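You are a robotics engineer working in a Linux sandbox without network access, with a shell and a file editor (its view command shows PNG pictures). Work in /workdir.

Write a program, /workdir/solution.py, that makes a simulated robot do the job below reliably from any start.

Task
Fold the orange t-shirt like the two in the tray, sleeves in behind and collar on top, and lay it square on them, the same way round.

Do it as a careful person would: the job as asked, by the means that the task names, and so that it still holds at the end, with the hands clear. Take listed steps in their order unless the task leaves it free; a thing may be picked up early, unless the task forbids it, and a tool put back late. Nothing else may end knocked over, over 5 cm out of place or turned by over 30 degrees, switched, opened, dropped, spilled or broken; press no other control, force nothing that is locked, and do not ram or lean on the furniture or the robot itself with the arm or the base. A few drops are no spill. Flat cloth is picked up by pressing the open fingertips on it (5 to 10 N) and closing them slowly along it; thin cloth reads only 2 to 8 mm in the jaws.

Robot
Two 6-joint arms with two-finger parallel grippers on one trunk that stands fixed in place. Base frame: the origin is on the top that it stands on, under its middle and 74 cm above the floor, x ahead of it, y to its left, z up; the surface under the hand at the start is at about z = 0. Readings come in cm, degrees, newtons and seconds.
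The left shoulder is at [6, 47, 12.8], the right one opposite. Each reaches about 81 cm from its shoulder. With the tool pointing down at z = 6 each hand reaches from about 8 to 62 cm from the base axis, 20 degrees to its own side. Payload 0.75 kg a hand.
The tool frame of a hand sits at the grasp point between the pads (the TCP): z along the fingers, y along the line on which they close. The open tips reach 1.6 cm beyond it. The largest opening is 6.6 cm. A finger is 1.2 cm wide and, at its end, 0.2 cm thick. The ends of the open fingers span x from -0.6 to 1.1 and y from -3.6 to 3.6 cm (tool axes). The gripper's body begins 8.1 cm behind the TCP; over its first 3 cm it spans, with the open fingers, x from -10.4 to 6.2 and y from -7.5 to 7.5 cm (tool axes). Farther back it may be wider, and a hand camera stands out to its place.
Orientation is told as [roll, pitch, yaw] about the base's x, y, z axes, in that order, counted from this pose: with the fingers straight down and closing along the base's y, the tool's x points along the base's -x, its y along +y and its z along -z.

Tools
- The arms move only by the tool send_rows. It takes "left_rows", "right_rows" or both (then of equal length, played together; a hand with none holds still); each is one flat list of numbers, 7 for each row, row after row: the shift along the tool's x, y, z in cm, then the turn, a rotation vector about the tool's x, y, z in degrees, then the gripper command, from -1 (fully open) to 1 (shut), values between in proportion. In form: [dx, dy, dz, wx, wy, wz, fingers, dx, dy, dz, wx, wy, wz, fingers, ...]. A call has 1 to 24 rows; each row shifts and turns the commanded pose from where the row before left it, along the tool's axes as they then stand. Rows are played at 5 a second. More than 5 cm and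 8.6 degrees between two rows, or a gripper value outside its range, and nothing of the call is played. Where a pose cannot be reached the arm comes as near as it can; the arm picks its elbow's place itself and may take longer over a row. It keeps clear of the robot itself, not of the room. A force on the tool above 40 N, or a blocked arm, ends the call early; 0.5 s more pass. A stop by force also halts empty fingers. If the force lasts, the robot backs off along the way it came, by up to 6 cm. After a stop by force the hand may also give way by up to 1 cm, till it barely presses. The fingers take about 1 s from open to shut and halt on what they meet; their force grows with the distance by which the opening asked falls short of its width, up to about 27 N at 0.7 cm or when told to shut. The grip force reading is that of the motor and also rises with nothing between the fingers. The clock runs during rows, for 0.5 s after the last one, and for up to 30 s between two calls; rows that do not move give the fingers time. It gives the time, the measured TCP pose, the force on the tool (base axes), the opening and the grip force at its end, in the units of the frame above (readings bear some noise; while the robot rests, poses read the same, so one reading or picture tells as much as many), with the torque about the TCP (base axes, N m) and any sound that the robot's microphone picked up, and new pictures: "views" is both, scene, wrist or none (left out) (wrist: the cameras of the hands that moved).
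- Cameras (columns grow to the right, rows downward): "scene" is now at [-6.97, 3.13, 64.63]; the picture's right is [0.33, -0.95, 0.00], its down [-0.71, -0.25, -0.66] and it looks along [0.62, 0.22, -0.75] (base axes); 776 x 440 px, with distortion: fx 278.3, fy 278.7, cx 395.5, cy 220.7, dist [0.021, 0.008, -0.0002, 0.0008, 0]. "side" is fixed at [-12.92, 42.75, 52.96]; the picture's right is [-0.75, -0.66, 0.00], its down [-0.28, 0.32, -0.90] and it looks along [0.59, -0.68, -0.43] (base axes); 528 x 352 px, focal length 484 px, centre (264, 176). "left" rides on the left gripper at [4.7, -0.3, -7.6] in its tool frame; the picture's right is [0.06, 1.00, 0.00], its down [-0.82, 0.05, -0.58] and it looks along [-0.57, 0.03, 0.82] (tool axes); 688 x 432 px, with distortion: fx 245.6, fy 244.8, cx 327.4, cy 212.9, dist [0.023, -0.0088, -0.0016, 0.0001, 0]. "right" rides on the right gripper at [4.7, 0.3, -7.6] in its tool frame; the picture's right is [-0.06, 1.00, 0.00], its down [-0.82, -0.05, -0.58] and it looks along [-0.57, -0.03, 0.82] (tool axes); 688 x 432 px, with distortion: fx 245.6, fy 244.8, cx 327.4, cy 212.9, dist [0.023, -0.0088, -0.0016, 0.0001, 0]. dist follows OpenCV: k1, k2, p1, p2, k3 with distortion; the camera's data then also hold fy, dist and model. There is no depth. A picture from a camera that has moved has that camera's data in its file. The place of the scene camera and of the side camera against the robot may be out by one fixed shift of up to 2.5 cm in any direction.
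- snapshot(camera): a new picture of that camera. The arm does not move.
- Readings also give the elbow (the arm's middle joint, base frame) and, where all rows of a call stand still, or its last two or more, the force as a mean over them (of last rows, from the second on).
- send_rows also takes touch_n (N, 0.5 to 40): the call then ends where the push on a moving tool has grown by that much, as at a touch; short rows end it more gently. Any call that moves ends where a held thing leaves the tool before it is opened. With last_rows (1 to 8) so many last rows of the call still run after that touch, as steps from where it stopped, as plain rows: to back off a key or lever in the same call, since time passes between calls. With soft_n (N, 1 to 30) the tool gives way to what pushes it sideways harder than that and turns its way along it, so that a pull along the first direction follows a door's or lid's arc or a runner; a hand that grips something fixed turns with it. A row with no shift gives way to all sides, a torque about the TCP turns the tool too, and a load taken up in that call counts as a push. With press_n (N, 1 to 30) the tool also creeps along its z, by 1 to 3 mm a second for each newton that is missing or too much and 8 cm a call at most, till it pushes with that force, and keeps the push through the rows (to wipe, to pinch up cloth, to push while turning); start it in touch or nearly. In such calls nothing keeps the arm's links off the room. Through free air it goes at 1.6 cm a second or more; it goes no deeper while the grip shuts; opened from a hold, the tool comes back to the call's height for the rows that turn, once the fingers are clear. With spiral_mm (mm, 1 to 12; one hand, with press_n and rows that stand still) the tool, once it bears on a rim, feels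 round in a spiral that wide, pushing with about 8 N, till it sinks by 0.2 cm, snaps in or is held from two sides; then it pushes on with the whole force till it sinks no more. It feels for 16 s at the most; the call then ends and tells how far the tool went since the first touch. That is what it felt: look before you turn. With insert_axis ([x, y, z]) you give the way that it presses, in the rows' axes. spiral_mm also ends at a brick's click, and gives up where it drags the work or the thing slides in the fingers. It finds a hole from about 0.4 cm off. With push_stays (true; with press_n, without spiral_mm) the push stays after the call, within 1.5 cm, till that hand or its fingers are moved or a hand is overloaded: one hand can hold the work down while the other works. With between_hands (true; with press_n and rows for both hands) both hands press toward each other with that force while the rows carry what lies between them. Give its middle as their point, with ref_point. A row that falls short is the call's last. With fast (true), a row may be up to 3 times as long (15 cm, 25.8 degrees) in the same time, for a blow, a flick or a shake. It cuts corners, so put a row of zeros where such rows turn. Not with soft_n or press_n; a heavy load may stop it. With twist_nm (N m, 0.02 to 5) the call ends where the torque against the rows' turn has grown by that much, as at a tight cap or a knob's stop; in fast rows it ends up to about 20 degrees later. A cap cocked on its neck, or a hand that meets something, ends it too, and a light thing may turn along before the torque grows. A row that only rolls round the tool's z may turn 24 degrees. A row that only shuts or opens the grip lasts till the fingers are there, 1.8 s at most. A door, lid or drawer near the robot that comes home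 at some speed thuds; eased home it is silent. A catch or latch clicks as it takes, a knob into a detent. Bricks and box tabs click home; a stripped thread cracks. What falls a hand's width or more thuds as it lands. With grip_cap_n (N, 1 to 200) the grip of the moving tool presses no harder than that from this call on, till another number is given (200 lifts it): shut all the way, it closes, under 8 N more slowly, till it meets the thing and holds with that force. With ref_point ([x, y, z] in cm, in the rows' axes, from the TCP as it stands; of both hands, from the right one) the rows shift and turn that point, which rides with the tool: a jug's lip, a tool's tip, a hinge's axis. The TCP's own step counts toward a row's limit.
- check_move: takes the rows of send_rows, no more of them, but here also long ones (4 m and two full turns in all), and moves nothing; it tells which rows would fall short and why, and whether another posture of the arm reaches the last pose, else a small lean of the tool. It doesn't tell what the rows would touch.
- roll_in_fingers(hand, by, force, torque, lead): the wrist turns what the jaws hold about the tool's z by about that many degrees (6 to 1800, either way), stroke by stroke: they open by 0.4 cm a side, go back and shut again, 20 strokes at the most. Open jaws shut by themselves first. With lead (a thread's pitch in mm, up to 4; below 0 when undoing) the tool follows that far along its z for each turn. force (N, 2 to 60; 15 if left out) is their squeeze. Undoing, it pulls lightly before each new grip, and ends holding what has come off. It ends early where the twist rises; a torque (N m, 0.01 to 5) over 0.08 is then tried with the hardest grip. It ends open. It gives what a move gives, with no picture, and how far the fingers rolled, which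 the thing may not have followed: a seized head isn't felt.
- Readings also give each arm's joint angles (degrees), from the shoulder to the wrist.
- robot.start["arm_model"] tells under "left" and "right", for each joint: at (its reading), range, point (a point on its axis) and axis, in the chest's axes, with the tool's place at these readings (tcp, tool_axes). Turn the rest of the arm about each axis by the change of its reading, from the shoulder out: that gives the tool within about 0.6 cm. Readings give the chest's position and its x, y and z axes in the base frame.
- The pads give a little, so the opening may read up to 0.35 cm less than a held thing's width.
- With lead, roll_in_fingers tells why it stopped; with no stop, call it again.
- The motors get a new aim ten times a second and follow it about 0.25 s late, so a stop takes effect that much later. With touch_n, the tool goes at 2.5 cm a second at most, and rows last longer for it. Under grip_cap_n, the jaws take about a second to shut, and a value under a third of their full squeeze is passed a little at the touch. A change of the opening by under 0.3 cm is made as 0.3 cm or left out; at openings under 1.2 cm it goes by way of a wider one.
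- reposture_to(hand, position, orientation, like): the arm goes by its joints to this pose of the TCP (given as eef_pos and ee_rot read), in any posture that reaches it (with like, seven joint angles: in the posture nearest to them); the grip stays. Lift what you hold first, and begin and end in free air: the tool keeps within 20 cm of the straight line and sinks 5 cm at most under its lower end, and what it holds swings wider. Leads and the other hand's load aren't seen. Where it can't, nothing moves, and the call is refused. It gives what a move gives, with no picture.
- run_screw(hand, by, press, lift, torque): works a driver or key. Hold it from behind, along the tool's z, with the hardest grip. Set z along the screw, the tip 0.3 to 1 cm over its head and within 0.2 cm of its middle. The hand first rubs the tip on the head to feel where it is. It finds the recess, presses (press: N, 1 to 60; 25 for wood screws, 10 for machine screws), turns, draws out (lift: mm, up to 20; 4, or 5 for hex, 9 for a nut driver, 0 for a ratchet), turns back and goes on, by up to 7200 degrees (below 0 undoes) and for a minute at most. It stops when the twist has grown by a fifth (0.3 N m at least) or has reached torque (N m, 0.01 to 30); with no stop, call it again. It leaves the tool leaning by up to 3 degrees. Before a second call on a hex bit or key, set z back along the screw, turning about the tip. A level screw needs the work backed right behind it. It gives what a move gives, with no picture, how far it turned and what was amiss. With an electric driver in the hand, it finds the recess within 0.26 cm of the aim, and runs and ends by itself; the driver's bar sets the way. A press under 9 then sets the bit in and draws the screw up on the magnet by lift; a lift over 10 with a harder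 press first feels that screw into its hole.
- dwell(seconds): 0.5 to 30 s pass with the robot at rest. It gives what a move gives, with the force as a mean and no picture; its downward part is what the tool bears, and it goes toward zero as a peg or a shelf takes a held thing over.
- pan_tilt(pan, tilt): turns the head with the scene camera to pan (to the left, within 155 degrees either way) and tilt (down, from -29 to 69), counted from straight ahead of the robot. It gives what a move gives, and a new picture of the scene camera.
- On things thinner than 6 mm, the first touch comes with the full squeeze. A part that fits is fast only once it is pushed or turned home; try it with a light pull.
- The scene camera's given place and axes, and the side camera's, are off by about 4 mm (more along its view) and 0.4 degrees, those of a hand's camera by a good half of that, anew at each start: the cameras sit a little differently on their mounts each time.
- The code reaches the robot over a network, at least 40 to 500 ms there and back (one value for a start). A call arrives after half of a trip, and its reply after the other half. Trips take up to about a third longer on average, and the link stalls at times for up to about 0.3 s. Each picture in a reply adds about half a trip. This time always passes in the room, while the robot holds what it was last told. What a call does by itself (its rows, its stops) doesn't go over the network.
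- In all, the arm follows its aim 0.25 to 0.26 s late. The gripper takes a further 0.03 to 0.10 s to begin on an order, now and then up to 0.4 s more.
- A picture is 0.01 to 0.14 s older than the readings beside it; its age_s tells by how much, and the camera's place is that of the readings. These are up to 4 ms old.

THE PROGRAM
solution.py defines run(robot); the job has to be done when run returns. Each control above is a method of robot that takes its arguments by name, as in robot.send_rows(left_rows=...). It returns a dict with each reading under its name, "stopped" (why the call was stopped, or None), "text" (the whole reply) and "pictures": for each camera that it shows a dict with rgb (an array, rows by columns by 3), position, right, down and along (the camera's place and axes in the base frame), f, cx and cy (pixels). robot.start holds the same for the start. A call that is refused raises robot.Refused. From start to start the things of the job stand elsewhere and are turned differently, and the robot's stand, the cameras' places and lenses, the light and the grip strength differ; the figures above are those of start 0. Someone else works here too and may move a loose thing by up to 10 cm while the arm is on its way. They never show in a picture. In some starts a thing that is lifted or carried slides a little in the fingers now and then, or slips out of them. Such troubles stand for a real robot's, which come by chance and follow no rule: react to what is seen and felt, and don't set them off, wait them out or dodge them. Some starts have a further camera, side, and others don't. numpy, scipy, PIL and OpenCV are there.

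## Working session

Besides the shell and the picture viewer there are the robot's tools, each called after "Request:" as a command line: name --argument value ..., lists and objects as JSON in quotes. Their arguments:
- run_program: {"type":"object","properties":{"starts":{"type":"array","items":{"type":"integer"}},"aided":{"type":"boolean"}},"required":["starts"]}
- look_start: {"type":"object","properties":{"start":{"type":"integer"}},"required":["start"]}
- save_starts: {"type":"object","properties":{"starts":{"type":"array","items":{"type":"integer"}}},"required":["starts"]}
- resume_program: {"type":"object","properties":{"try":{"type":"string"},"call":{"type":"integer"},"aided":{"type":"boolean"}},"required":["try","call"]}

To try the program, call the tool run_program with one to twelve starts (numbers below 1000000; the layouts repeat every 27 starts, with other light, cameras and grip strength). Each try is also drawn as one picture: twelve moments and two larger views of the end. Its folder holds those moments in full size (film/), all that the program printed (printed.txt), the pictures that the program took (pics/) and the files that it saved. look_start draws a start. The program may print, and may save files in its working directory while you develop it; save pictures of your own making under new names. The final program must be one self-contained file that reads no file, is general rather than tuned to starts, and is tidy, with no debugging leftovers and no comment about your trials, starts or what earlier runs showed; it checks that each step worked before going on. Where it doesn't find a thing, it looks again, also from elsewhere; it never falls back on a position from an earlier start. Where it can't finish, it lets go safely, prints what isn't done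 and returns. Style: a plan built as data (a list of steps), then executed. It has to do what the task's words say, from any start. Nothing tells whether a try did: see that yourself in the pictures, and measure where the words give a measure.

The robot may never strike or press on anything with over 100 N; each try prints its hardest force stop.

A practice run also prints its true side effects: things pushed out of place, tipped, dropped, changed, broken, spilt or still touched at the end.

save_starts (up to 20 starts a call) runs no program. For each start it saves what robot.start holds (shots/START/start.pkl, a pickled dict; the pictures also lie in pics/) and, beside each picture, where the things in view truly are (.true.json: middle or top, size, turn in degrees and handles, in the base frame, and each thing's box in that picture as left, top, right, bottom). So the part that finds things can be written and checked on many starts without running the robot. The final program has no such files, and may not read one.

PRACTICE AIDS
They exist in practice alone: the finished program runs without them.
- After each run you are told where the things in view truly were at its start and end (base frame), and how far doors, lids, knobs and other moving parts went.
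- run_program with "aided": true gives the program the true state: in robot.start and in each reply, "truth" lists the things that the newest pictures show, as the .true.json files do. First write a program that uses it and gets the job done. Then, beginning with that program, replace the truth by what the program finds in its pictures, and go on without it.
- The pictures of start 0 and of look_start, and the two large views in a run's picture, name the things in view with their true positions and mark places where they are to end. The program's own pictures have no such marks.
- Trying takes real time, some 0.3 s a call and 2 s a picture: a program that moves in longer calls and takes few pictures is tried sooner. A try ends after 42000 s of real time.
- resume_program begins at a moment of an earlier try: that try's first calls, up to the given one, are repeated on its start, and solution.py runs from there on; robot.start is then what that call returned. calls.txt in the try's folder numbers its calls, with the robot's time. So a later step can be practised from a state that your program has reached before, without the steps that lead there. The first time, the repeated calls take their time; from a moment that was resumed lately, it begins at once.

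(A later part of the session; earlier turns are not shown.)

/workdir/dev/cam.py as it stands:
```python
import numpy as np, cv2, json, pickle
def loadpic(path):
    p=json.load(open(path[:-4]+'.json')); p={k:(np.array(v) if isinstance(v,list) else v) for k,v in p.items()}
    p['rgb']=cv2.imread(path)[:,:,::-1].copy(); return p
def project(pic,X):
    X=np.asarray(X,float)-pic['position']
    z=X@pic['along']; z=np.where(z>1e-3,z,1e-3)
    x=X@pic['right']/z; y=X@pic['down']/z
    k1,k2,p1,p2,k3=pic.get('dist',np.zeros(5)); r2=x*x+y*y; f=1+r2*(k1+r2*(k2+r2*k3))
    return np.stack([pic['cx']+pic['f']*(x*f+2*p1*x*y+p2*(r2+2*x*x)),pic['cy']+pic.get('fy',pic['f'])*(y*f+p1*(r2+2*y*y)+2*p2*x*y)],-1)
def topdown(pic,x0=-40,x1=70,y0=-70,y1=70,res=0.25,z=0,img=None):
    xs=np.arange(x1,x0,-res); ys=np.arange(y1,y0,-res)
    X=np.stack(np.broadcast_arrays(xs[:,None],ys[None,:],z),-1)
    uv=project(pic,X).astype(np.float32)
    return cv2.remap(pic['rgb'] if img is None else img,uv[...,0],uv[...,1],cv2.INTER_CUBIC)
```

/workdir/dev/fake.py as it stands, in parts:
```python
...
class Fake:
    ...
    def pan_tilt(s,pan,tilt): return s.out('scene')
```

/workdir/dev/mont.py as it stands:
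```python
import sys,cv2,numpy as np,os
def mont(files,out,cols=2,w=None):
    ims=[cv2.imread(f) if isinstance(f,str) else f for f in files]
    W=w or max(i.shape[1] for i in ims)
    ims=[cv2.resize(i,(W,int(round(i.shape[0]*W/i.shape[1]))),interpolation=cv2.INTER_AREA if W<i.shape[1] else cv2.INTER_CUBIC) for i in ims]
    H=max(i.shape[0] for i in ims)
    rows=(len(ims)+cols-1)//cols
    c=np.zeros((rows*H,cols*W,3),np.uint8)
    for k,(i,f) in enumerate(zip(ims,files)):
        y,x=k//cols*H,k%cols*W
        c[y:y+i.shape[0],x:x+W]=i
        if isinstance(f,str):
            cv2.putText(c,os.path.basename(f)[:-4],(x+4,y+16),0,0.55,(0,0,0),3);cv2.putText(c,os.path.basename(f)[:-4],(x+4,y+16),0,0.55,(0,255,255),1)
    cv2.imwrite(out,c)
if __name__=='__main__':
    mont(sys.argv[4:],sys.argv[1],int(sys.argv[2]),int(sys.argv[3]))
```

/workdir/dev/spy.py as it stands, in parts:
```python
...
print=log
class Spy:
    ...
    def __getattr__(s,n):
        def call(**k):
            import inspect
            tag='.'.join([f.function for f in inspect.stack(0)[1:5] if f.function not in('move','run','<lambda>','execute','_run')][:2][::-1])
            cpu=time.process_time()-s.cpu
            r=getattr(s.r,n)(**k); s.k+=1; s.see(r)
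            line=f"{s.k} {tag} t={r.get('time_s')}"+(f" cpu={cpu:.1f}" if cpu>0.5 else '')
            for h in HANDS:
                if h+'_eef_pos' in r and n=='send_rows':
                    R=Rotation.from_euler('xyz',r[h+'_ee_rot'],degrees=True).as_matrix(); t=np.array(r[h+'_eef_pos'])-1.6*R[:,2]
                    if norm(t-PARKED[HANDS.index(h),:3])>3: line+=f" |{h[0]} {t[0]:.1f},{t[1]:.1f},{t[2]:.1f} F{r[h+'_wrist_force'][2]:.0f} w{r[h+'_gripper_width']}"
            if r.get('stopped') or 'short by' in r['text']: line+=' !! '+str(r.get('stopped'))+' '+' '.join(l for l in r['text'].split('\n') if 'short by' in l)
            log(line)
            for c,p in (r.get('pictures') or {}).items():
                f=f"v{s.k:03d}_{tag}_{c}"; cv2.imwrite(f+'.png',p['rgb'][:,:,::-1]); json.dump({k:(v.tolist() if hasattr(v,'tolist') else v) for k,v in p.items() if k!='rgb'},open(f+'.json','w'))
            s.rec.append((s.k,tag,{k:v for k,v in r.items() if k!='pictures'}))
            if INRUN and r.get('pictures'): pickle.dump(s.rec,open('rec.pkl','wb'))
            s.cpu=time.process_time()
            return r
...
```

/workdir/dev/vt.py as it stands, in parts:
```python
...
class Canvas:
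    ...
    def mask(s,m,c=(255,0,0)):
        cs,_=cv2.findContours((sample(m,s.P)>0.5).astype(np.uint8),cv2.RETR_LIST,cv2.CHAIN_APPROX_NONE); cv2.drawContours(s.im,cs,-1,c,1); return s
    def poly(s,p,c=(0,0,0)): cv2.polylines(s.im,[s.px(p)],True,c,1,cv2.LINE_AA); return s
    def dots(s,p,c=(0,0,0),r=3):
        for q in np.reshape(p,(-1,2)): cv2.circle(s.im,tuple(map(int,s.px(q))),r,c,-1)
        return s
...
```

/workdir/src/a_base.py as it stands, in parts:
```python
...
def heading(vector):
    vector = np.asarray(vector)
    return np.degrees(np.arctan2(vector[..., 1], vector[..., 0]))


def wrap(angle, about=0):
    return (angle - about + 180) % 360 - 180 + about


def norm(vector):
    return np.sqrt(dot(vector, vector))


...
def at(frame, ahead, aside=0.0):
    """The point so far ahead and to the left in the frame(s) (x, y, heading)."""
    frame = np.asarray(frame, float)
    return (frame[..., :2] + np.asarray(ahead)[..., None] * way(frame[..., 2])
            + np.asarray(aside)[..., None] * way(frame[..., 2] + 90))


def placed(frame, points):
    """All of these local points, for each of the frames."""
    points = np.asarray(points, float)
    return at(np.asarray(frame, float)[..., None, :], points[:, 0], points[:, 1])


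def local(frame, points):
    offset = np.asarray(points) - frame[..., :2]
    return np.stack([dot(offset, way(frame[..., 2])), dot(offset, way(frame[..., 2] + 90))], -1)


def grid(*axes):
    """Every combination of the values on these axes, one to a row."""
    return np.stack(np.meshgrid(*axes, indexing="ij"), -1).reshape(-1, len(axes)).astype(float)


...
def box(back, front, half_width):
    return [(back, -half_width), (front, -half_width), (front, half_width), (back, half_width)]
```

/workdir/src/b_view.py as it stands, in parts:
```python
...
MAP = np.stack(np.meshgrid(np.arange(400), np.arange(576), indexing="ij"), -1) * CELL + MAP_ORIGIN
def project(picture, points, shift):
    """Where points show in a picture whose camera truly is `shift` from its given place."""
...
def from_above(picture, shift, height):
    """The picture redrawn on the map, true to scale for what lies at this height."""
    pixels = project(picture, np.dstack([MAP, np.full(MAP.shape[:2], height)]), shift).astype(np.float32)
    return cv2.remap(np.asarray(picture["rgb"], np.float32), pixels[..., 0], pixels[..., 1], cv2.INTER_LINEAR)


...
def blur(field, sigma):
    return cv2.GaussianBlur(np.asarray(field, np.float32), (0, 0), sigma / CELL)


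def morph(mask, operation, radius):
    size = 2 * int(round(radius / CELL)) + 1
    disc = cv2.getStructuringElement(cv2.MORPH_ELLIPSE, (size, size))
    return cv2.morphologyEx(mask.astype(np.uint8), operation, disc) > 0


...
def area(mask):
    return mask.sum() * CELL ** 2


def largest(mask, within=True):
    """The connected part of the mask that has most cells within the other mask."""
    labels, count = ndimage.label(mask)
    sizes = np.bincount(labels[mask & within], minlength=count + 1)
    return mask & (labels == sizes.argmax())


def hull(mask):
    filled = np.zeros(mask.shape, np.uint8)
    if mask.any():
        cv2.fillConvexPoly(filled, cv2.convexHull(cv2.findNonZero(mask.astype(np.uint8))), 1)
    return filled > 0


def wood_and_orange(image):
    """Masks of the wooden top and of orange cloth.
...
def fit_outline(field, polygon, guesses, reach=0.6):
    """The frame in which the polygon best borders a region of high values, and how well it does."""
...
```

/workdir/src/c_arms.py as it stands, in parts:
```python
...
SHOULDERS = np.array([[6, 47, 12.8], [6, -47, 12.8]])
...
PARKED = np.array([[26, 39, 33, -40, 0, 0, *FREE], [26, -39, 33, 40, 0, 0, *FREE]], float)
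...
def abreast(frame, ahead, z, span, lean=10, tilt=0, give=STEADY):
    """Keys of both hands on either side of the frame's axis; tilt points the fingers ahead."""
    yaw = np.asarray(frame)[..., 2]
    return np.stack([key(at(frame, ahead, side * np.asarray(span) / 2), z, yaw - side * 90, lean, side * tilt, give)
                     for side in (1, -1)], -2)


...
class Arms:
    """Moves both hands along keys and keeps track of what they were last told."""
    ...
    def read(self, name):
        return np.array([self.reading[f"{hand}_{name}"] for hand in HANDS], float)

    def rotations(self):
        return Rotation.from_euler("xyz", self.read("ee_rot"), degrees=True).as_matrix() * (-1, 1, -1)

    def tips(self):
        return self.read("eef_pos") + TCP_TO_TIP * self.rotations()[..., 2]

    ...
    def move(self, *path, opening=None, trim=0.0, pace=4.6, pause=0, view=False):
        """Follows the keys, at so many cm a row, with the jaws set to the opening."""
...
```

Request:
run_program --starts '[3,13,26,19,2,5,7,8,9,10,21,32]' --aided true

```text
start 3: the program ran to its end; ended at 18 s after 8 calls; force stops 0; side effects: none; picture: runs/023_start3/film.png
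truly, at the start (base frame, cm): orange t-shirt middle [7.7, -22.7, 3.4], its own corners (two of the hem, then the upper outer ends) [[11.5, -19.4, 0.1], [8.3, -25.2, 0.1], [6.1, -32.0, 0.1], [7.5, -14.8, 0.1]], the middle of its top edge [7.4, -26.0, 6.2], 18% lying open; folded green t-shirt middle [27.9, 8.6, 3.5], turned 34.0 degrees; folded blue t-shirt middle [27.0, 9.1, 1.4], turned 31.0 degrees
truly, at the end (base frame, cm): orange t-shirt middle [7.7, -22.7, 3.4], its own corners (two of the hem, then the upper outer ends) [[11.5, -19.4, 0.1], [8.3, -25.2, 0.1], [6.1, -32.0, 0.1], [7.5, -14.8, 0.1]], the middle of its top edge [7.4, -26.0, 6.2], 18% lying open; folded green t-shirt middle [27.9, 8.6, 3.5], turned 34.0 degrees; folded blue t-shirt middle [27.0, 9.1, 1.4], turned 31.0 degrees

start 13: the program ran to its end; ended at 19 s after 8 calls; force stops 0; side effects: none; picture: runs/023_start13/film.png
truly, at the start (base frame, cm): orange t-shirt middle [37.4, -10.7, 3.4], its own corners (two of the hem, then the upper outer ends) [[33.8, -7.2, 0.1], [39.9, -9.9, 0.1], [46.8, -11.6, 0.1], [29.5, -11.4, 0.1]], the middle of its top edge [40.7, -10.8, 6.2], 18% lying open; folded green t-shirt middle [13.1, 22.6, 3.5], turned 136.0 degrees; folded blue t-shirt middle [12.7, 21.5, 1.4], turned 134.0 degrees; ironing tray middle [14.0, 22.7, 0.7], turned 135.0 degrees
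truly, at the end (base frame, cm): orange t-shirt middle [37.4, -10.7, 3.4], its own corners (two of the hem, then the upper outer ends) [[33.8, -7.2, 0.1], [39.9, -9.9, 0.1], [46.8, -11.6, 0.1], [29.5, -11.4, 0.1]], the middle of its top edge [40.7, -10.8, 6.2], 18% lying open; folded green t-shirt middle [13.1, 22.6, 3.5], turned 136.0 degrees; folded blue t-shirt middle [12.7, 21.5, 1.4], turned 134.0 degrees; ironing tray middle [14.0, 22.7, 0.7], turned 135.0 degrees

start 26: the program ran to its end; ended at 15 s after 8 calls; force stops 0; side effects: none; picture: runs/023_start26/film.png
truly, at the start (base frame, cm): orange t-shirt middle [15.1, 15.2, 3.4], its own corners (two of the hem, then the upper outer ends) [[11.4, 11.8, 0.1], [14.5, 17.7, 0.1], [16.5, 24.5, 0.1], [15.4, 7.2, 0.1]], the middle of its top edge [15.4, 18.5, 6.2], 18% lying open; folded green t-shirt middle [8.0, -23.8, 3.5], turned -92.0 degrees; folded blue t-shirt middle [9.0, -23.4, 1.4], turned -94.0 degrees; ironing tray middle [7.3, -23.3, 0.7], turned -93.0 degrees
truly, at the end (base frame, cm): orange t-shirt middle [15.1, 15.2, 3.4], its own corners (two of the hem, then the upper outer ends) [[11.4, 11.8, 0.1], [14.5, 17.7, 0.1], [16.5, 24.5, 0.1], [15.4, 7.2, 0.1]], the middle of its top edge [15.4, 18.5, 6.2], 18% lying open; folded green t-shirt middle [8.0, -23.8, 3.5], turned -92.0 degrees; folded blue t-shirt middle [9.0, -23.4, 1.4], turned -94.0 degrees; ironing tray middle [7.3, -23.3, 0.7], turned -93.0 degrees

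start 19: the program ran to its end; ended at 16 s after 8 calls; force stops 0; side effects: none; picture: runs/023_start19/film.png
truly, at the start (base frame, cm): orange t-shirt middle [32.4, -3.8, 3.4], its own corners (two of the hem, then the upper outer ends) [[33.3, 1.2, 0.1], [34.5, -5.4, 0.1], [37.0, -12.0, 0.1], [27.3, 2.3, 0.1]], the middle of its top edge [34.2, -6.6, 6.2], 18% lying open; folded green t-shirt middle [37.4, 36.4, 3.5], turned 89.0 degrees; folded blue t-shirt middle [36.3, 36.7, 1.4], turned 86.0 degrees; ironing tray middle [38.0, 35.9, 0.7], turned 88.0 degrees
truly, at the end (base frame, cm): orange t-shirt middle [32.4, -3.8, 3.4], its own corners (two of the hem, then the upper outer ends) [[33.3, 1.2, 0.1], [34.5, -5.4, 0.1], [37.0, -12.0, 0.1], [27.3, 2.3, 0.1]], the middle of its top edge [34.2, -6.6, 6.2], 18% lying open; folded green t-shirt middle [37.4, 36.4, 3.5], turned 89.0 degrees; folded blue t-shirt middle [36.3, 36.7, 1.4], turned 86.0 degrees; ironing tray middle [38.0, 35.9, 0.7], turned 88.0 degrees

start 2: the program ran to its end; ended at 18 s after 8 calls; force stops 0; side effects: none; picture: runs/023_start2/film.png
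truly, at the start (base frame, cm): orange t-shirt middle [35.4, -10.6, 3.4], its own corners (two of the hem, then the upper outer ends) [[38.4, -6.6, 0.1], [36.5, -13.0, 0.1], [35.9, -20.0, 0.1], [33.5, -2.9, 0.1]], the middle of its top edge [35.8, -13.9, 6.2], 18% lying open; folded green t-shirt middle [35.9, 30.4, 3.5], turned 90.0 degrees; folded blue t-shirt middle [34.9, 30.5, 1.4], turned 88.0 degrees; ironing tray middle [36.6, 29.9, 0.7], turned 89.0 degrees
truly, at the end (base frame, cm): orange t-shirt middle [35.4, -10.6, 3.4], its own corners (two of the hem, then the upper outer ends) [[38.4, -6.6, 0.1], [36.5, -13.0, 0.1], [35.9, -20.0, 0.1], [33.5, -2.9, 0.1]], the middle of its top edge [35.8, -13.9, 6.2], 18% lying open; folded green t-shirt middle [35.9, 30.4, 3.5], turned 90.0 degrees; folded blue t-shirt middle [34.9, 30.5, 1.4], turned 88.0 degrees; ironing tray middle [36.6, 29.9, 0.7], turned 89.0 degrees

start 5: the program ran to its end; ended at 15 s after 8 calls; force stops 0; side effects: none; picture: runs/023_start5/film.png
truly, at the start (base frame, cm): orange t-shirt middle [38.2, 10.7, 3.4], its own corners (two of the hem, then the upper outer ends) [[40.7, 15.0, 0.1], [39.6, 8.5, 0.1], [39.7, 1.3, 0.1], [35.5, 18.1, 0.1]], the middle of its top edge [38.9, 7.4, 6.2], 18% lying open; folded green t-shirt middle [39.9, 44.2, 3.5], turned 90.0 degrees; folded blue t-shirt middle [38.9, 44.3, 1.4], turned 87.0 degrees; ironing tray middle [40.6, 43.8, 0.7], turned 89.0 degrees
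truly, at the end (base frame, cm): orange t-shirt middle [38.2, 10.7, 3.4], its own corners (two of the hem, then the upper outer ends) [[40.7, 15.0, 0.1], [39.6, 8.5, 0.1], [39.7, 1.3, 0.1], [35.5, 18.1, 0.1]], the middle of its top edge [38.9, 7.4, 6.2], 18% lying open; folded green t-shirt middle [39.9, 44.2, 3.5], turned 90.0 degrees; folded blue t-shirt middle [38.9, 44.3, 1.4], turned 87.0 degrees; ironing tray middle [40.6, 43.8, 0.7], turned 89.0 degrees

start 7: the program ran to its end; ended at 15 s after 8 calls; force stops 0; side effects: none; picture: runs/023_start7/film.png
truly, at the start (base frame, cm): orange t-shirt middle [31.3, 2.3, 3.4], its own corners (two of the hem, then the upper outer ends) [[33.1, 7.0, 0.1], [33.0, 0.4, 0.1], [34.3, -6.6, 0.1], [27.5, 9.3, 0.1]], the middle of its top edge [32.6, -0.8, 6.2], 18% lying open; folded green t-shirt middle [36.1, 44.7, 3.5], turned 100.0 degrees; folded blue t-shirt middle [35.0, 43.5, 1.4], turned 97.0 degrees; ironing tray middle [36.8, 44.4, 0.7], turned 98.0 degrees
truly, at the end (base frame, cm): orange t-shirt middle [31.3, 2.3, 3.4], its own corners (two of the hem, then the upper outer ends) [[33.1, 7.0, 0.1], [33.0, 0.4, 0.1], [34.3, -6.6, 0.1], [27.5, 9.3, 0.1]], the middle of its top edge [32.6, -0.8, 6.2], 18% lying open; folded green t-shirt middle [36.1, 44.7, 3.5], turned 100.0 degrees; folded blue t-shirt middle [35.0, 43.5, 1.4], turned 97.0 degrees; ironing tray middle [36.8, 44.4, 0.7], turned 98.0 degrees

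start 8: the program ran to its end; ended at 16 s after 8 calls; force stops 0; side effects: none; picture: runs/023_start8/film.png
truly, at the start (base frame, cm): orange t-shirt middle [26.8, -15.5, 3.4], its own corners (two of the hem, then the upper outer ends) [[28.5, -10.7, 0.1], [28.6, -17.4, 0.1], [30.0, -24.4, 0.1], [22.8, -8.6, 0.1]], the middle of its top edge [28.2, -18.5, 6.2], 18% lying open; folded green t-shirt middle [35.6, 29.0, 3.5], turned 108.0 degrees; folded blue t-shirt middle [34.8, 28.3, 1.4], turned 106.0 degrees; ironing tray middle [36.4, 28.8, 0.7], turned 107.0 degrees
truly, at the end (base frame, cm): orange t-shirt middle [26.8, -15.5, 3.4], its own corners (two of the hem, then the upper outer ends) [[28.5, -10.7, 0.1], [28.6, -17.4, 0.1], [30.0, -24.4, 0.1], [22.8, -8.6, 0.1]], the middle of its top edge [28.2, -18.5, 6.2], 18% lying open; folded green t-shirt middle [35.6, 29.0, 3.5], turned 108.0 degrees; folded blue t-shirt middle [34.8, 28.3, 1.4], turned 106.0 degrees; ironing tray middle [36.4, 28.8, 0.7], turned 107.0 degrees

start 9: the program ran to its end; ended at 18 s after 8 calls; force stops 0; side effects: none; picture: runs/023_start9/film.png
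truly, at the start (base frame, cm): orange t-shirt middle [39.3, -2.4, 3.4], its own corners (two of the hem, then the upper outer ends) [[41.2, 2.3, 0.1], [41.0, -4.3, 0.1], [42.1, -11.4, 0.1], [35.7, 4.7, 0.1]], the middle of its top edge [40.5, -5.4, 6.2], 18% lying open; folded green t-shirt middle [34.8, 41.9, 3.5], turned 78.0 degrees; folded blue t-shirt middle [33.8, 41.8, 1.4], turned 75.0 degrees; ironing tray middle [35.3, 41.3, 0.7], turned 77.0 degrees
truly, at the end (base frame, cm): orange t-shirt middle [39.3, -2.4, 3.4], its own corners (two of the hem, then the upper outer ends) [[41.2, 2.3, 0.1], [41.0, -4.3, 0.1], [42.1, -11.4, 0.1], [35.7, 4.7, 0.1]], the middle of its top edge [40.5, -5.4, 6.2], 18% lying open; folded green t-shirt middle [34.8, 41.9, 3.5], turned 78.0 degrees; folded blue t-shirt middle [33.8, 41.8, 1.4], turned 75.0 degrees; ironing tray middle [35.3, 41.3, 0.7], turned 77.0 degrees

start 10: the program ran to its end; ended at 16 s after 8 calls; force stops 0; side effects: none; picture: runs/023_start10/film.png
truly, at the start (base frame, cm): orange t-shirt middle [28.3, -14.4, 3.4], its own corners (two of the hem, then the upper outer ends) [[31.8, -10.8, 0.1], [29.1, -16.9, 0.1], [27.5, -23.8, 0.1], [27.5, -6.5, 0.1]], the middle of its top edge [28.2, -17.7, 6.2], 18% lying open; folded green t-shirt middle [31.0, 26.4, 3.5], turned 76.0 degrees; folded blue t-shirt middle [30.0, 26.4, 1.4], turned 73.0 degrees; ironing tray middle [31.5, 25.8, 0.7], turned 74.0 degrees
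truly, at the end (base frame, cm): orange t-shirt middle [28.3, -14.4, 3.4], its own corners (two of the hem, then the upper outer ends) [[31.8, -10.8, 0.1], [29.1, -16.9, 0.1], [27.5, -23.8, 0.1], [27.5, -6.5, 0.1]], the middle of its top edge [28.2, -17.7, 6.2], 18% lying open; folded green t-shirt middle [31.0, 26.4, 3.5], turned 76.0 degrees; folded blue t-shirt middle [30.0, 26.4, 1.4], turned 73.0 degrees; ironing tray middle [31.5, 25.8, 0.7], turned 74.0 degrees

start 21: the program ran to its end; ended at 16 s after 8 calls; force stops 0; side effects: none; picture: runs/023_start21/film.png
truly, at the start (base frame, cm): orange t-shirt middle [31.9, -0.5, 3.4], its own corners (two of the hem, then the upper outer ends) [[34.6, 3.7, 0.1], [33.1, -2.8, 0.1], [32.9, -9.9, 0.1], [29.6, 7.1, 0.1]], the middle of its top edge [32.5, -3.7, 6.2], 18% lying open; folded green t-shirt middle [32.2, 32.8, 3.5], turned 81.0 degrees; folded blue t-shirt middle [31.3, 33.1, 1.4], turned 78.0 degrees; ironing tray middle [32.8, 32.2, 0.7], turned 79.0 degrees
truly, at the end (base frame, cm): orange t-shirt middle [31.9, -0.5, 3.4], its own corners (two of the hem, then the upper outer ends) [[34.6, 3.7, 0.1], [33.1, -2.8, 0.1], [32.9, -9.9, 0.1], [29.6, 7.1, 0.1]], the middle of its top edge [32.5, -3.7, 6.2], 18% lying open; folded green t-shirt middle [32.2, 32.8, 3.5], turned 81.0 degrees; folded blue t-shirt middle [31.3, 33.1, 1.4], turned 78.0 degrees; ironing tray middle [32.8, 32.2, 0.7], turned 79.0 degrees

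start 32: the program ran to its end; ended at 15 s after 8 calls; force stops 0; side effects: none; picture: runs/023_start32/film.png
truly, at the start (base frame, cm): orange t-shirt middle [38.2, 10.7, 3.4], its own corners (two of the hem, then the upper outer ends) [[40.7, 15.0, 0.1], [39.6, 8.5, 0.1], [39.7, 1.3, 0.1], [35.5, 18.1, 0.1]], the middle of its top edge [38.9, 7.4, 6.2], 18% lying open; folded green t-shirt middle [39.9, 44.2, 3.5], turned 90.0 degrees; folded blue t-shirt middle [38.9, 44.3, 1.4], turned 87.0 degrees; ironing tray middle [40.6, 43.8, 0.7], turned 89.0 degrees
truly, at the end (base frame, cm): orange t-shirt middle [38.2, 10.7, 3.4], its own corners (two of the hem, then the upper outer ends) [[40.7, 15.0, 0.1], [39.6, 8.5, 0.1], [39.7, 1.3, 0.1], [35.5, 18.1, 0.1]], the middle of its top edge [38.9, 7.4, 6.2], 18% lying open; folded green t-shirt middle [39.9, 44.2, 3.5], turned 90.0 degrees; folded blue t-shirt middle [38.9, 44.3, 1.4], turned 87.0 degrees; ironing tray middle [40.6, 43.8, 0.7], turned 89.0 degrees
```

```bash
cd /workdir; cat runs/023_start19/log.txt; python3 dev/mont.py tmp/m.png 3 640 runs/023_start{3,13,26}/v002*.png runs/023_start19/v00[3-7]*.png runs/023_start5/v003*.png
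```

```text
1 _run_code.<module> t=2.1
2 _run_code.<module> t=3.4
3 _run_code.<module> t=6.1 |l 33.8,5.5,14.1 F-0 w0.0 |r 33.7,-5.1,14.3 F-1 w0.0
4 _run_code.<module> t=7.7 |l 20.3,8.0,13.4 F-1 w0.0 |r 20.2,-7.7,13.7 F0 w0.0
5 _run_code.<module> t=9.3 |l 22.0,23.8,13.8 F0 w0.0 |r 22.0,-23.7,14.3 F0 w0.0
6 _run_code.<module> t=10.9 |l 35.4,20.0,14.2 F-1 w0.0 |r 35.5,-20.2,14.3 F-2 w0.0
7 _run_code.<module> t=12.9 |l 10.2,14.1,13.7 F0 w0.0 |r 10.5,-13.7,13.9 F2 w0.0
8 _run_code.<module> t=15.6
```

View /workdir/tmp/m.png

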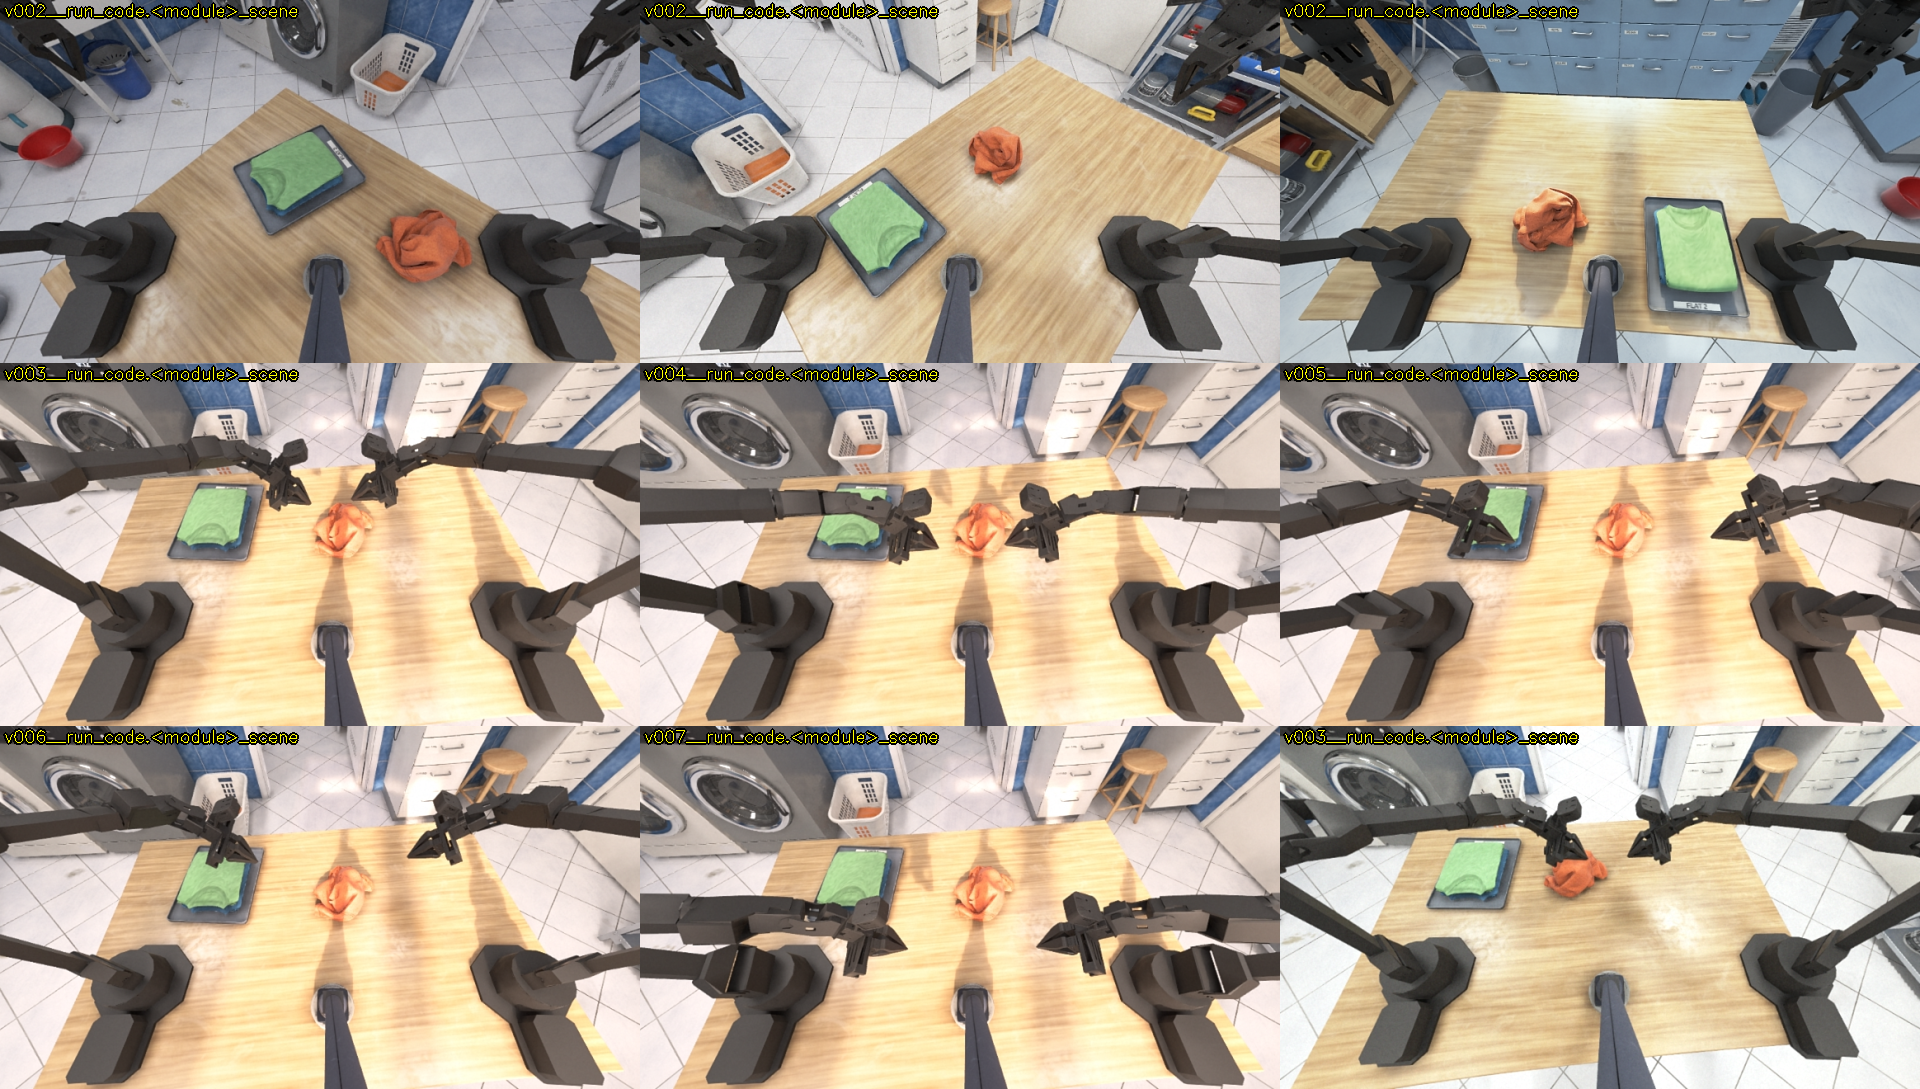

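```bash
cd /workdir; sed -i "s/'execute','_run')/'execute','_run','<module>','_run_code','_run_module_code')/" dev/spy.py; for f in runs/023_*/v*module*; do mv "$f" "${f/_run_code.<module>/cal}"; done
cat > src/d_scene.py <<'E'
# ---------------------------------------------------------------- camera, table and tray
# The frames of the pile and of the tray lie in their middles and head from the collar's end to the fold's.

PILE_LENGTH, PILE_WIDTH, PILE_TOP = 22.9, 18.9, 4.6
PILE_OUTLINE = [(-11.4, 5.4), (-10.2, 0), (-11.4, -5.4), (-9.2, -9.45), (11.45, -9.45), (11.45, 9.45), (-9.2, 9.45)]
TRAY_OUTLINE = box(-15, 15, 11.75)


def find_fingertip(picture, tip, along):
    """The pixel at which shut fingers end, or None where they don't stand out as a dark wedge."""
    guess, behind = project(picture, [tip, tip - 3 * along], 0)
    ahead, aside = np.meshgrid(np.arange(-34, 26, 0.25), np.arange(-26, 26, 0.25), indexing="ij")
    pixels = at(np.r_[guess, heading(guess - behind)], ahead, aside).astype(np.float32)
    light = cv2.remap(picture["rgb"].max(-1).astype(np.float32), pixels[..., 0], pixels[..., 1], cv2.INTER_LINEAR)
    dark = largest(light < np.percentile(light, (2, 60)).mean(), ahead < -30)
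    if not dark.any() or ahead[dark].max() > 22:
        return None
    end = ahead[dark].max()
    point, root = dark & (ahead > end - 1.5), dark & (ahead > end - 6)
    if np.ptp(aside[point]) > 7 or not 3 < np.ptp(aside[root]) < 14:
        return None
    return at(np.r_[guess, heading(guess - behind)], end, aside[point].mean())


def camera_shift(sightings):
    """The camera's shift that explains where the fingertips were seen, and the pixels it leaves unexplained."""
    def misses(shift):
        return np.concatenate([project(picture, tip, shift) - pixel for picture, tip, pixel in sightings])

    shift = least_squares(lambda s: np.r_[misses(s), s / 1.5], np.zeros(3), loss="soft_l1", f_scale=2).x
    return shift, np.median(np.abs(misses(shift)))


def green_mask(image):
    red, green, blue = np.moveaxis(blur(image, 0.2), -1, 0)
    return morph((green > 1.02 * red) & (green > 1.12 * blue) & (green > 50), cv2.MORPH_OPEN, 0.5)


def find_pile(picture, shift, table):
    green = ndimage.binary_fill_holes(largest(green_mask(from_above(picture, shift, PILE_TOP - 1)), table))
    if area(green) < 0.75 * PILE_LENGTH * PILE_WIDTH:
        return None
    guesses = np.r_[MAP[green].mean(0), 0] + grid((-0.5, 0, 0.5), (-0.5, 0, 0.5), range(-180, 180, 3))
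    frame, quality = fit_outline(blur(green, 0.3), PILE_OUTLINE, guesses)
    return frame if quality > 0.45 else None


def find_tray(picture, shift, guess, slack):
    """The tray's frame, within the slack (cm) of the guess: a grey rectangle on the wood."""
    red, _, blue = np.moveaxis(blur(from_above(picture, shift, 1.1), 0.2), -1, 0)
    grey = np.clip(1.3 - (red - blue) / (0.18 * red + 1), 0, 1) * np.clip((235 - blue) / 60, 0, 1)
    steps = np.arange(-slack, slack + 0.1, 0.8)
    frame, quality = fit_outline(blur(grey, 0.25), TRAY_OUTLINE, guess + grid(steps, steps, 4 * steps))
    return frame if quality > 0.25 else None


def find_table(picture, shift):
    wood, orange = wood_and_orange(from_above(picture, shift, 0))
    return hull(largest(morph(wood | orange, cv2.MORPH_OPEN, 1.5), norm(MAP - (15, 0)) < 35))


def off_box(frames, points, half_length, half_width):
    """How far the points lie outside of a rectangle about the frame's origin."""
    beyond = np.abs(local(frames, points)) - (half_length, half_width)
    return norm(np.maximum(beyond, 0)) + np.minimum(beyond.max(-1), 0)


def off_robot(points):
    """How far points on the table are from the camera's post and the arms' feet."""
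    feet = [norm(points - shoulder[:2] + (1, 0)) - 11 for shoulder in SHOULDERS]
    return np.minimum.reduce([norm(points) - 5.5] + feet)


E
cat > tmp/a.py <<'E'
exec(open('dev/vt.py').read())
ims=[]; allr=[]
for d in sorted(glob.glob('runs/023_*')):
    rec=pickle.load(open(d+'/rec.pkl','rb')); S=[]; idx=[]
    class R: pass
    for k,t,r in rec[2:7]:
        pic=loadpic(glob.glob(f'{d}/v{k:03d}*png')[0]); R.start=r; a=Arms(R)
        for h in (0,1):
            px=find_fingertip(pic,a.tips()[h],a.rotations()[h][:,2])
            if px is not None: S.append((pic,a.tips()[h],px)); idx.append(2*(k-3)+h)
    sh,m=camera_shift(S); res=np.full((10,2),np.nan); res[idx]=[px-project(p,t,sh) for p,t,px in S]; allr.append(res)
    pic=loadpic(glob.glob(f'{d}/v008*png')[0]); T={t['name']:t for t in rec[-1][2]['truth']}
    t=time.time(); tab=find_table(pic,sh); pile=find_pile(pic,sh,tab); tray=find_tray(pic,sh,pile,2.4); t=time.time()-t
    tr=lambda n: np.r_[T[n]['centre'][:2],T[n]['yaw']-90] if n in T else np.zeros(3)
    print(d[9:],len(S),sh.round(1),round(m,1),'pile',wrap(pile-tr('folded green t-shirt')).round(1),'tray',wrap(tray-tr('ironing tray')).round(1),round(t,2))
    im=from_above(pic,sh,0); c=Canvas(from_above(pic,sh,1),-20,72,-66,66,3.5,d[9:]).mask(tab).mask(off_robot(MAP)>0,(0,0,255)).poly(placed(tray,TRAY_OUTLINE),(0,0,255)); ims.append(c.im)
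    c2=Canvas(from_above(pic,sh,3.6),pile[0]-16,pile[0]+16,pile[1]-16,pile[1]+16,5).poly(placed(pile,PILE_OUTLINE),(0,0,255)).im; ims[-1][:c2.shape[0],-c2.shape[1]:]=c2
print(np.nanmean(allr,0).round(1).T,'\n',np.nanstd(allr,0).round(1).T,np.isfinite(allr).sum(0)[:,0])
mont(ims,'tmp/m.png',4)
E
python3 tmp/a.py
```

```text
start10 8 [0.6 1.3 0. ] 0.4 pile [0.8 0.5 0.8] tray [0.6 0.1 0.3] 0.18
start13 10 [-0.1 -1.2 -0.8] 0.7 pile [-0.1  0.2  3.1] tray [-0.   0.  -0.2] 0.15
start19 9 [ 0.9  1.3 -1.9] 0.7 pile [-0.2  0.4  2.6] tray [-0.2  0.1 -0.4] 0.14
start2 9 [-0.   1.1 -1.1] 1.1 pile [-1.6  0.2  4.4] tray [-1.5 -0.4  0.3] 0.15
start21 10 [ 0.2 -1.5  0.1] 0.9 pile [0.4 0.5 0.3] tray [0.4 0.5 0.4] 0.15
start26 9 [ 1.2 -0.5 -0.6] 1.4 pile [ 0.3 -0.1  2.8] tray [0.4 0.4 0.1] 0.15
start3 9 [-1.7  0.  -1.3] 0.8 pile [0.6 0.2 1.5] tray [ 28.1   7.8 -57.5] 0.18
start32 9 [ 0.4 -0.9 -0.7] 0.9 pile [-0.6  0.5  2.8] tray [-0.5  0.1  0.6] 0.15
start5 10 [-2.3  0.5 -0.3] 0.9 pile [-0.4  0.7  1.2] tray [-0.5  0.3  0.8] 0.16
start7 9 [-0.3  1.7 -1.8] 1.4 pile [-1.   0.4  3.1] tray [-0.6 -0.4  0.4] 0.13
start8 10 [-0.7 -0.7 -0.8] 1.2 pile [-0.1  0.6  4. ] tray [0.3 0.1 0.1] 0.14
start9 8 [-1.1 -1.2 -2.3] 0.4 pile [-0.5 -0.1  2.7] tray [-0.6 -0.8  0.3] 0.15
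[[-1.1  0.9 -0.2  0.  -0.  -0.3  3.1  0.9 -0.2  0.2]
 [ 1.2 -0.2  0.5 -1.1  1.1 -0.3  1.1  0.1 -0.3 -0.7]] 
 [[0.7 0.8 0.7 0.5 0.6 0.9 7.7 0.6 0.9 0.8]
 [1.5 1.8 1.  1.4 1.6 1.9 4.4 2.1 1.1 0.5]] [12 12 12 11  9 12  8 12 11 11]
```

View /workdir/tmp/m.png

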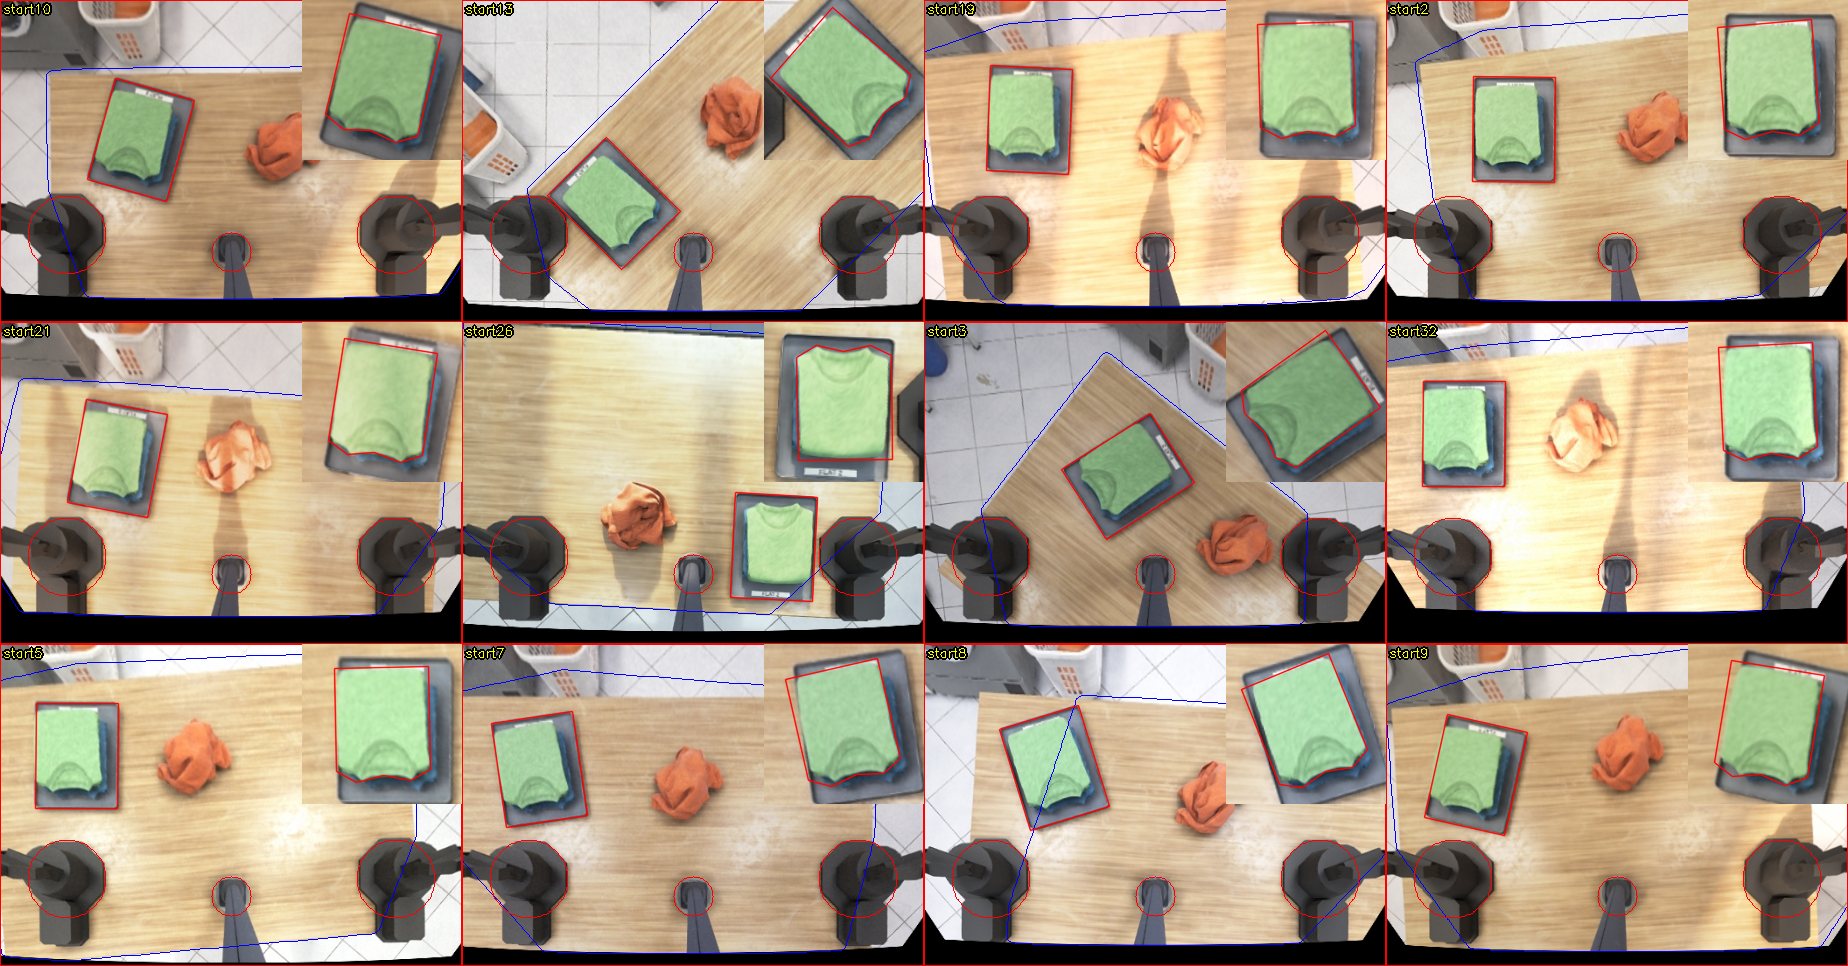

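```bash
cd /workdir; cat > dev/c1.py <<'E'
def run(robot):
    robot=Spy(robot); arms=Arms(robot)
    arms.move(PARKED,opening=0)
    robot.pan_tilt(pan=0,tilt=60)
    for x,y,a,z,s,l,t in ((34,-8,0,15,20,55,0),(34,-8,0,15,26,15,0),(34,-8,0,15,26,15,-40),(18,-8,0,14,26,15,-40),(18,-6,0,14,26,10,0),(18,-6,0,14,20,60,0),(27,-4,60,15,26,20,0),(27,-4,85,15,26,20,30),(27,-4,85,15,26,20,-30),(27,-4,0,15,26,30,0),(27,-4,-60,15,26,20,0),(27,-4,-85,15,26,20,30),(27,-4,-85,15,26,20,-30),(34,-8,0,15,20,55,0)):
        arms.move(abreast((x,y,a),0,z,s,lean=l,tilt=t),view=True)
    arms.move(PARKED,view=True)
E
cat src/a_base.py src/b_view.py src/c_arms.py dev/spy.py dev/c1.py > solution.py
cat > tmp/a.py <<'E'
exec(open('dev/vt.py').read())
ims=[]
for s,sh in ((13,[-0.1,-1.2,-0.8]),(8,[-0.7,-0.7,-0.8])):
    im=from_above(loadpic(f'runs/023_start{s}/v008_cal_scene.png'),np.array(sh),0)
    for y in (43,0,-43):
        c=Canvas(im,-10,22,y-12,y+12,12); c.dots(grid(np.arange(-10,22,2),np.arange(y//2*2-12,y+12,2)),(0,255,255),1); c.dots(grid(np.arange(-10,22,10),np.arange(-50,51,10)),(0,0,255),2); ims.append(c.im)
mont(ims,'tmp/m.png',6)
E
python3 tmp/a.py
```

```text
(no output)
```

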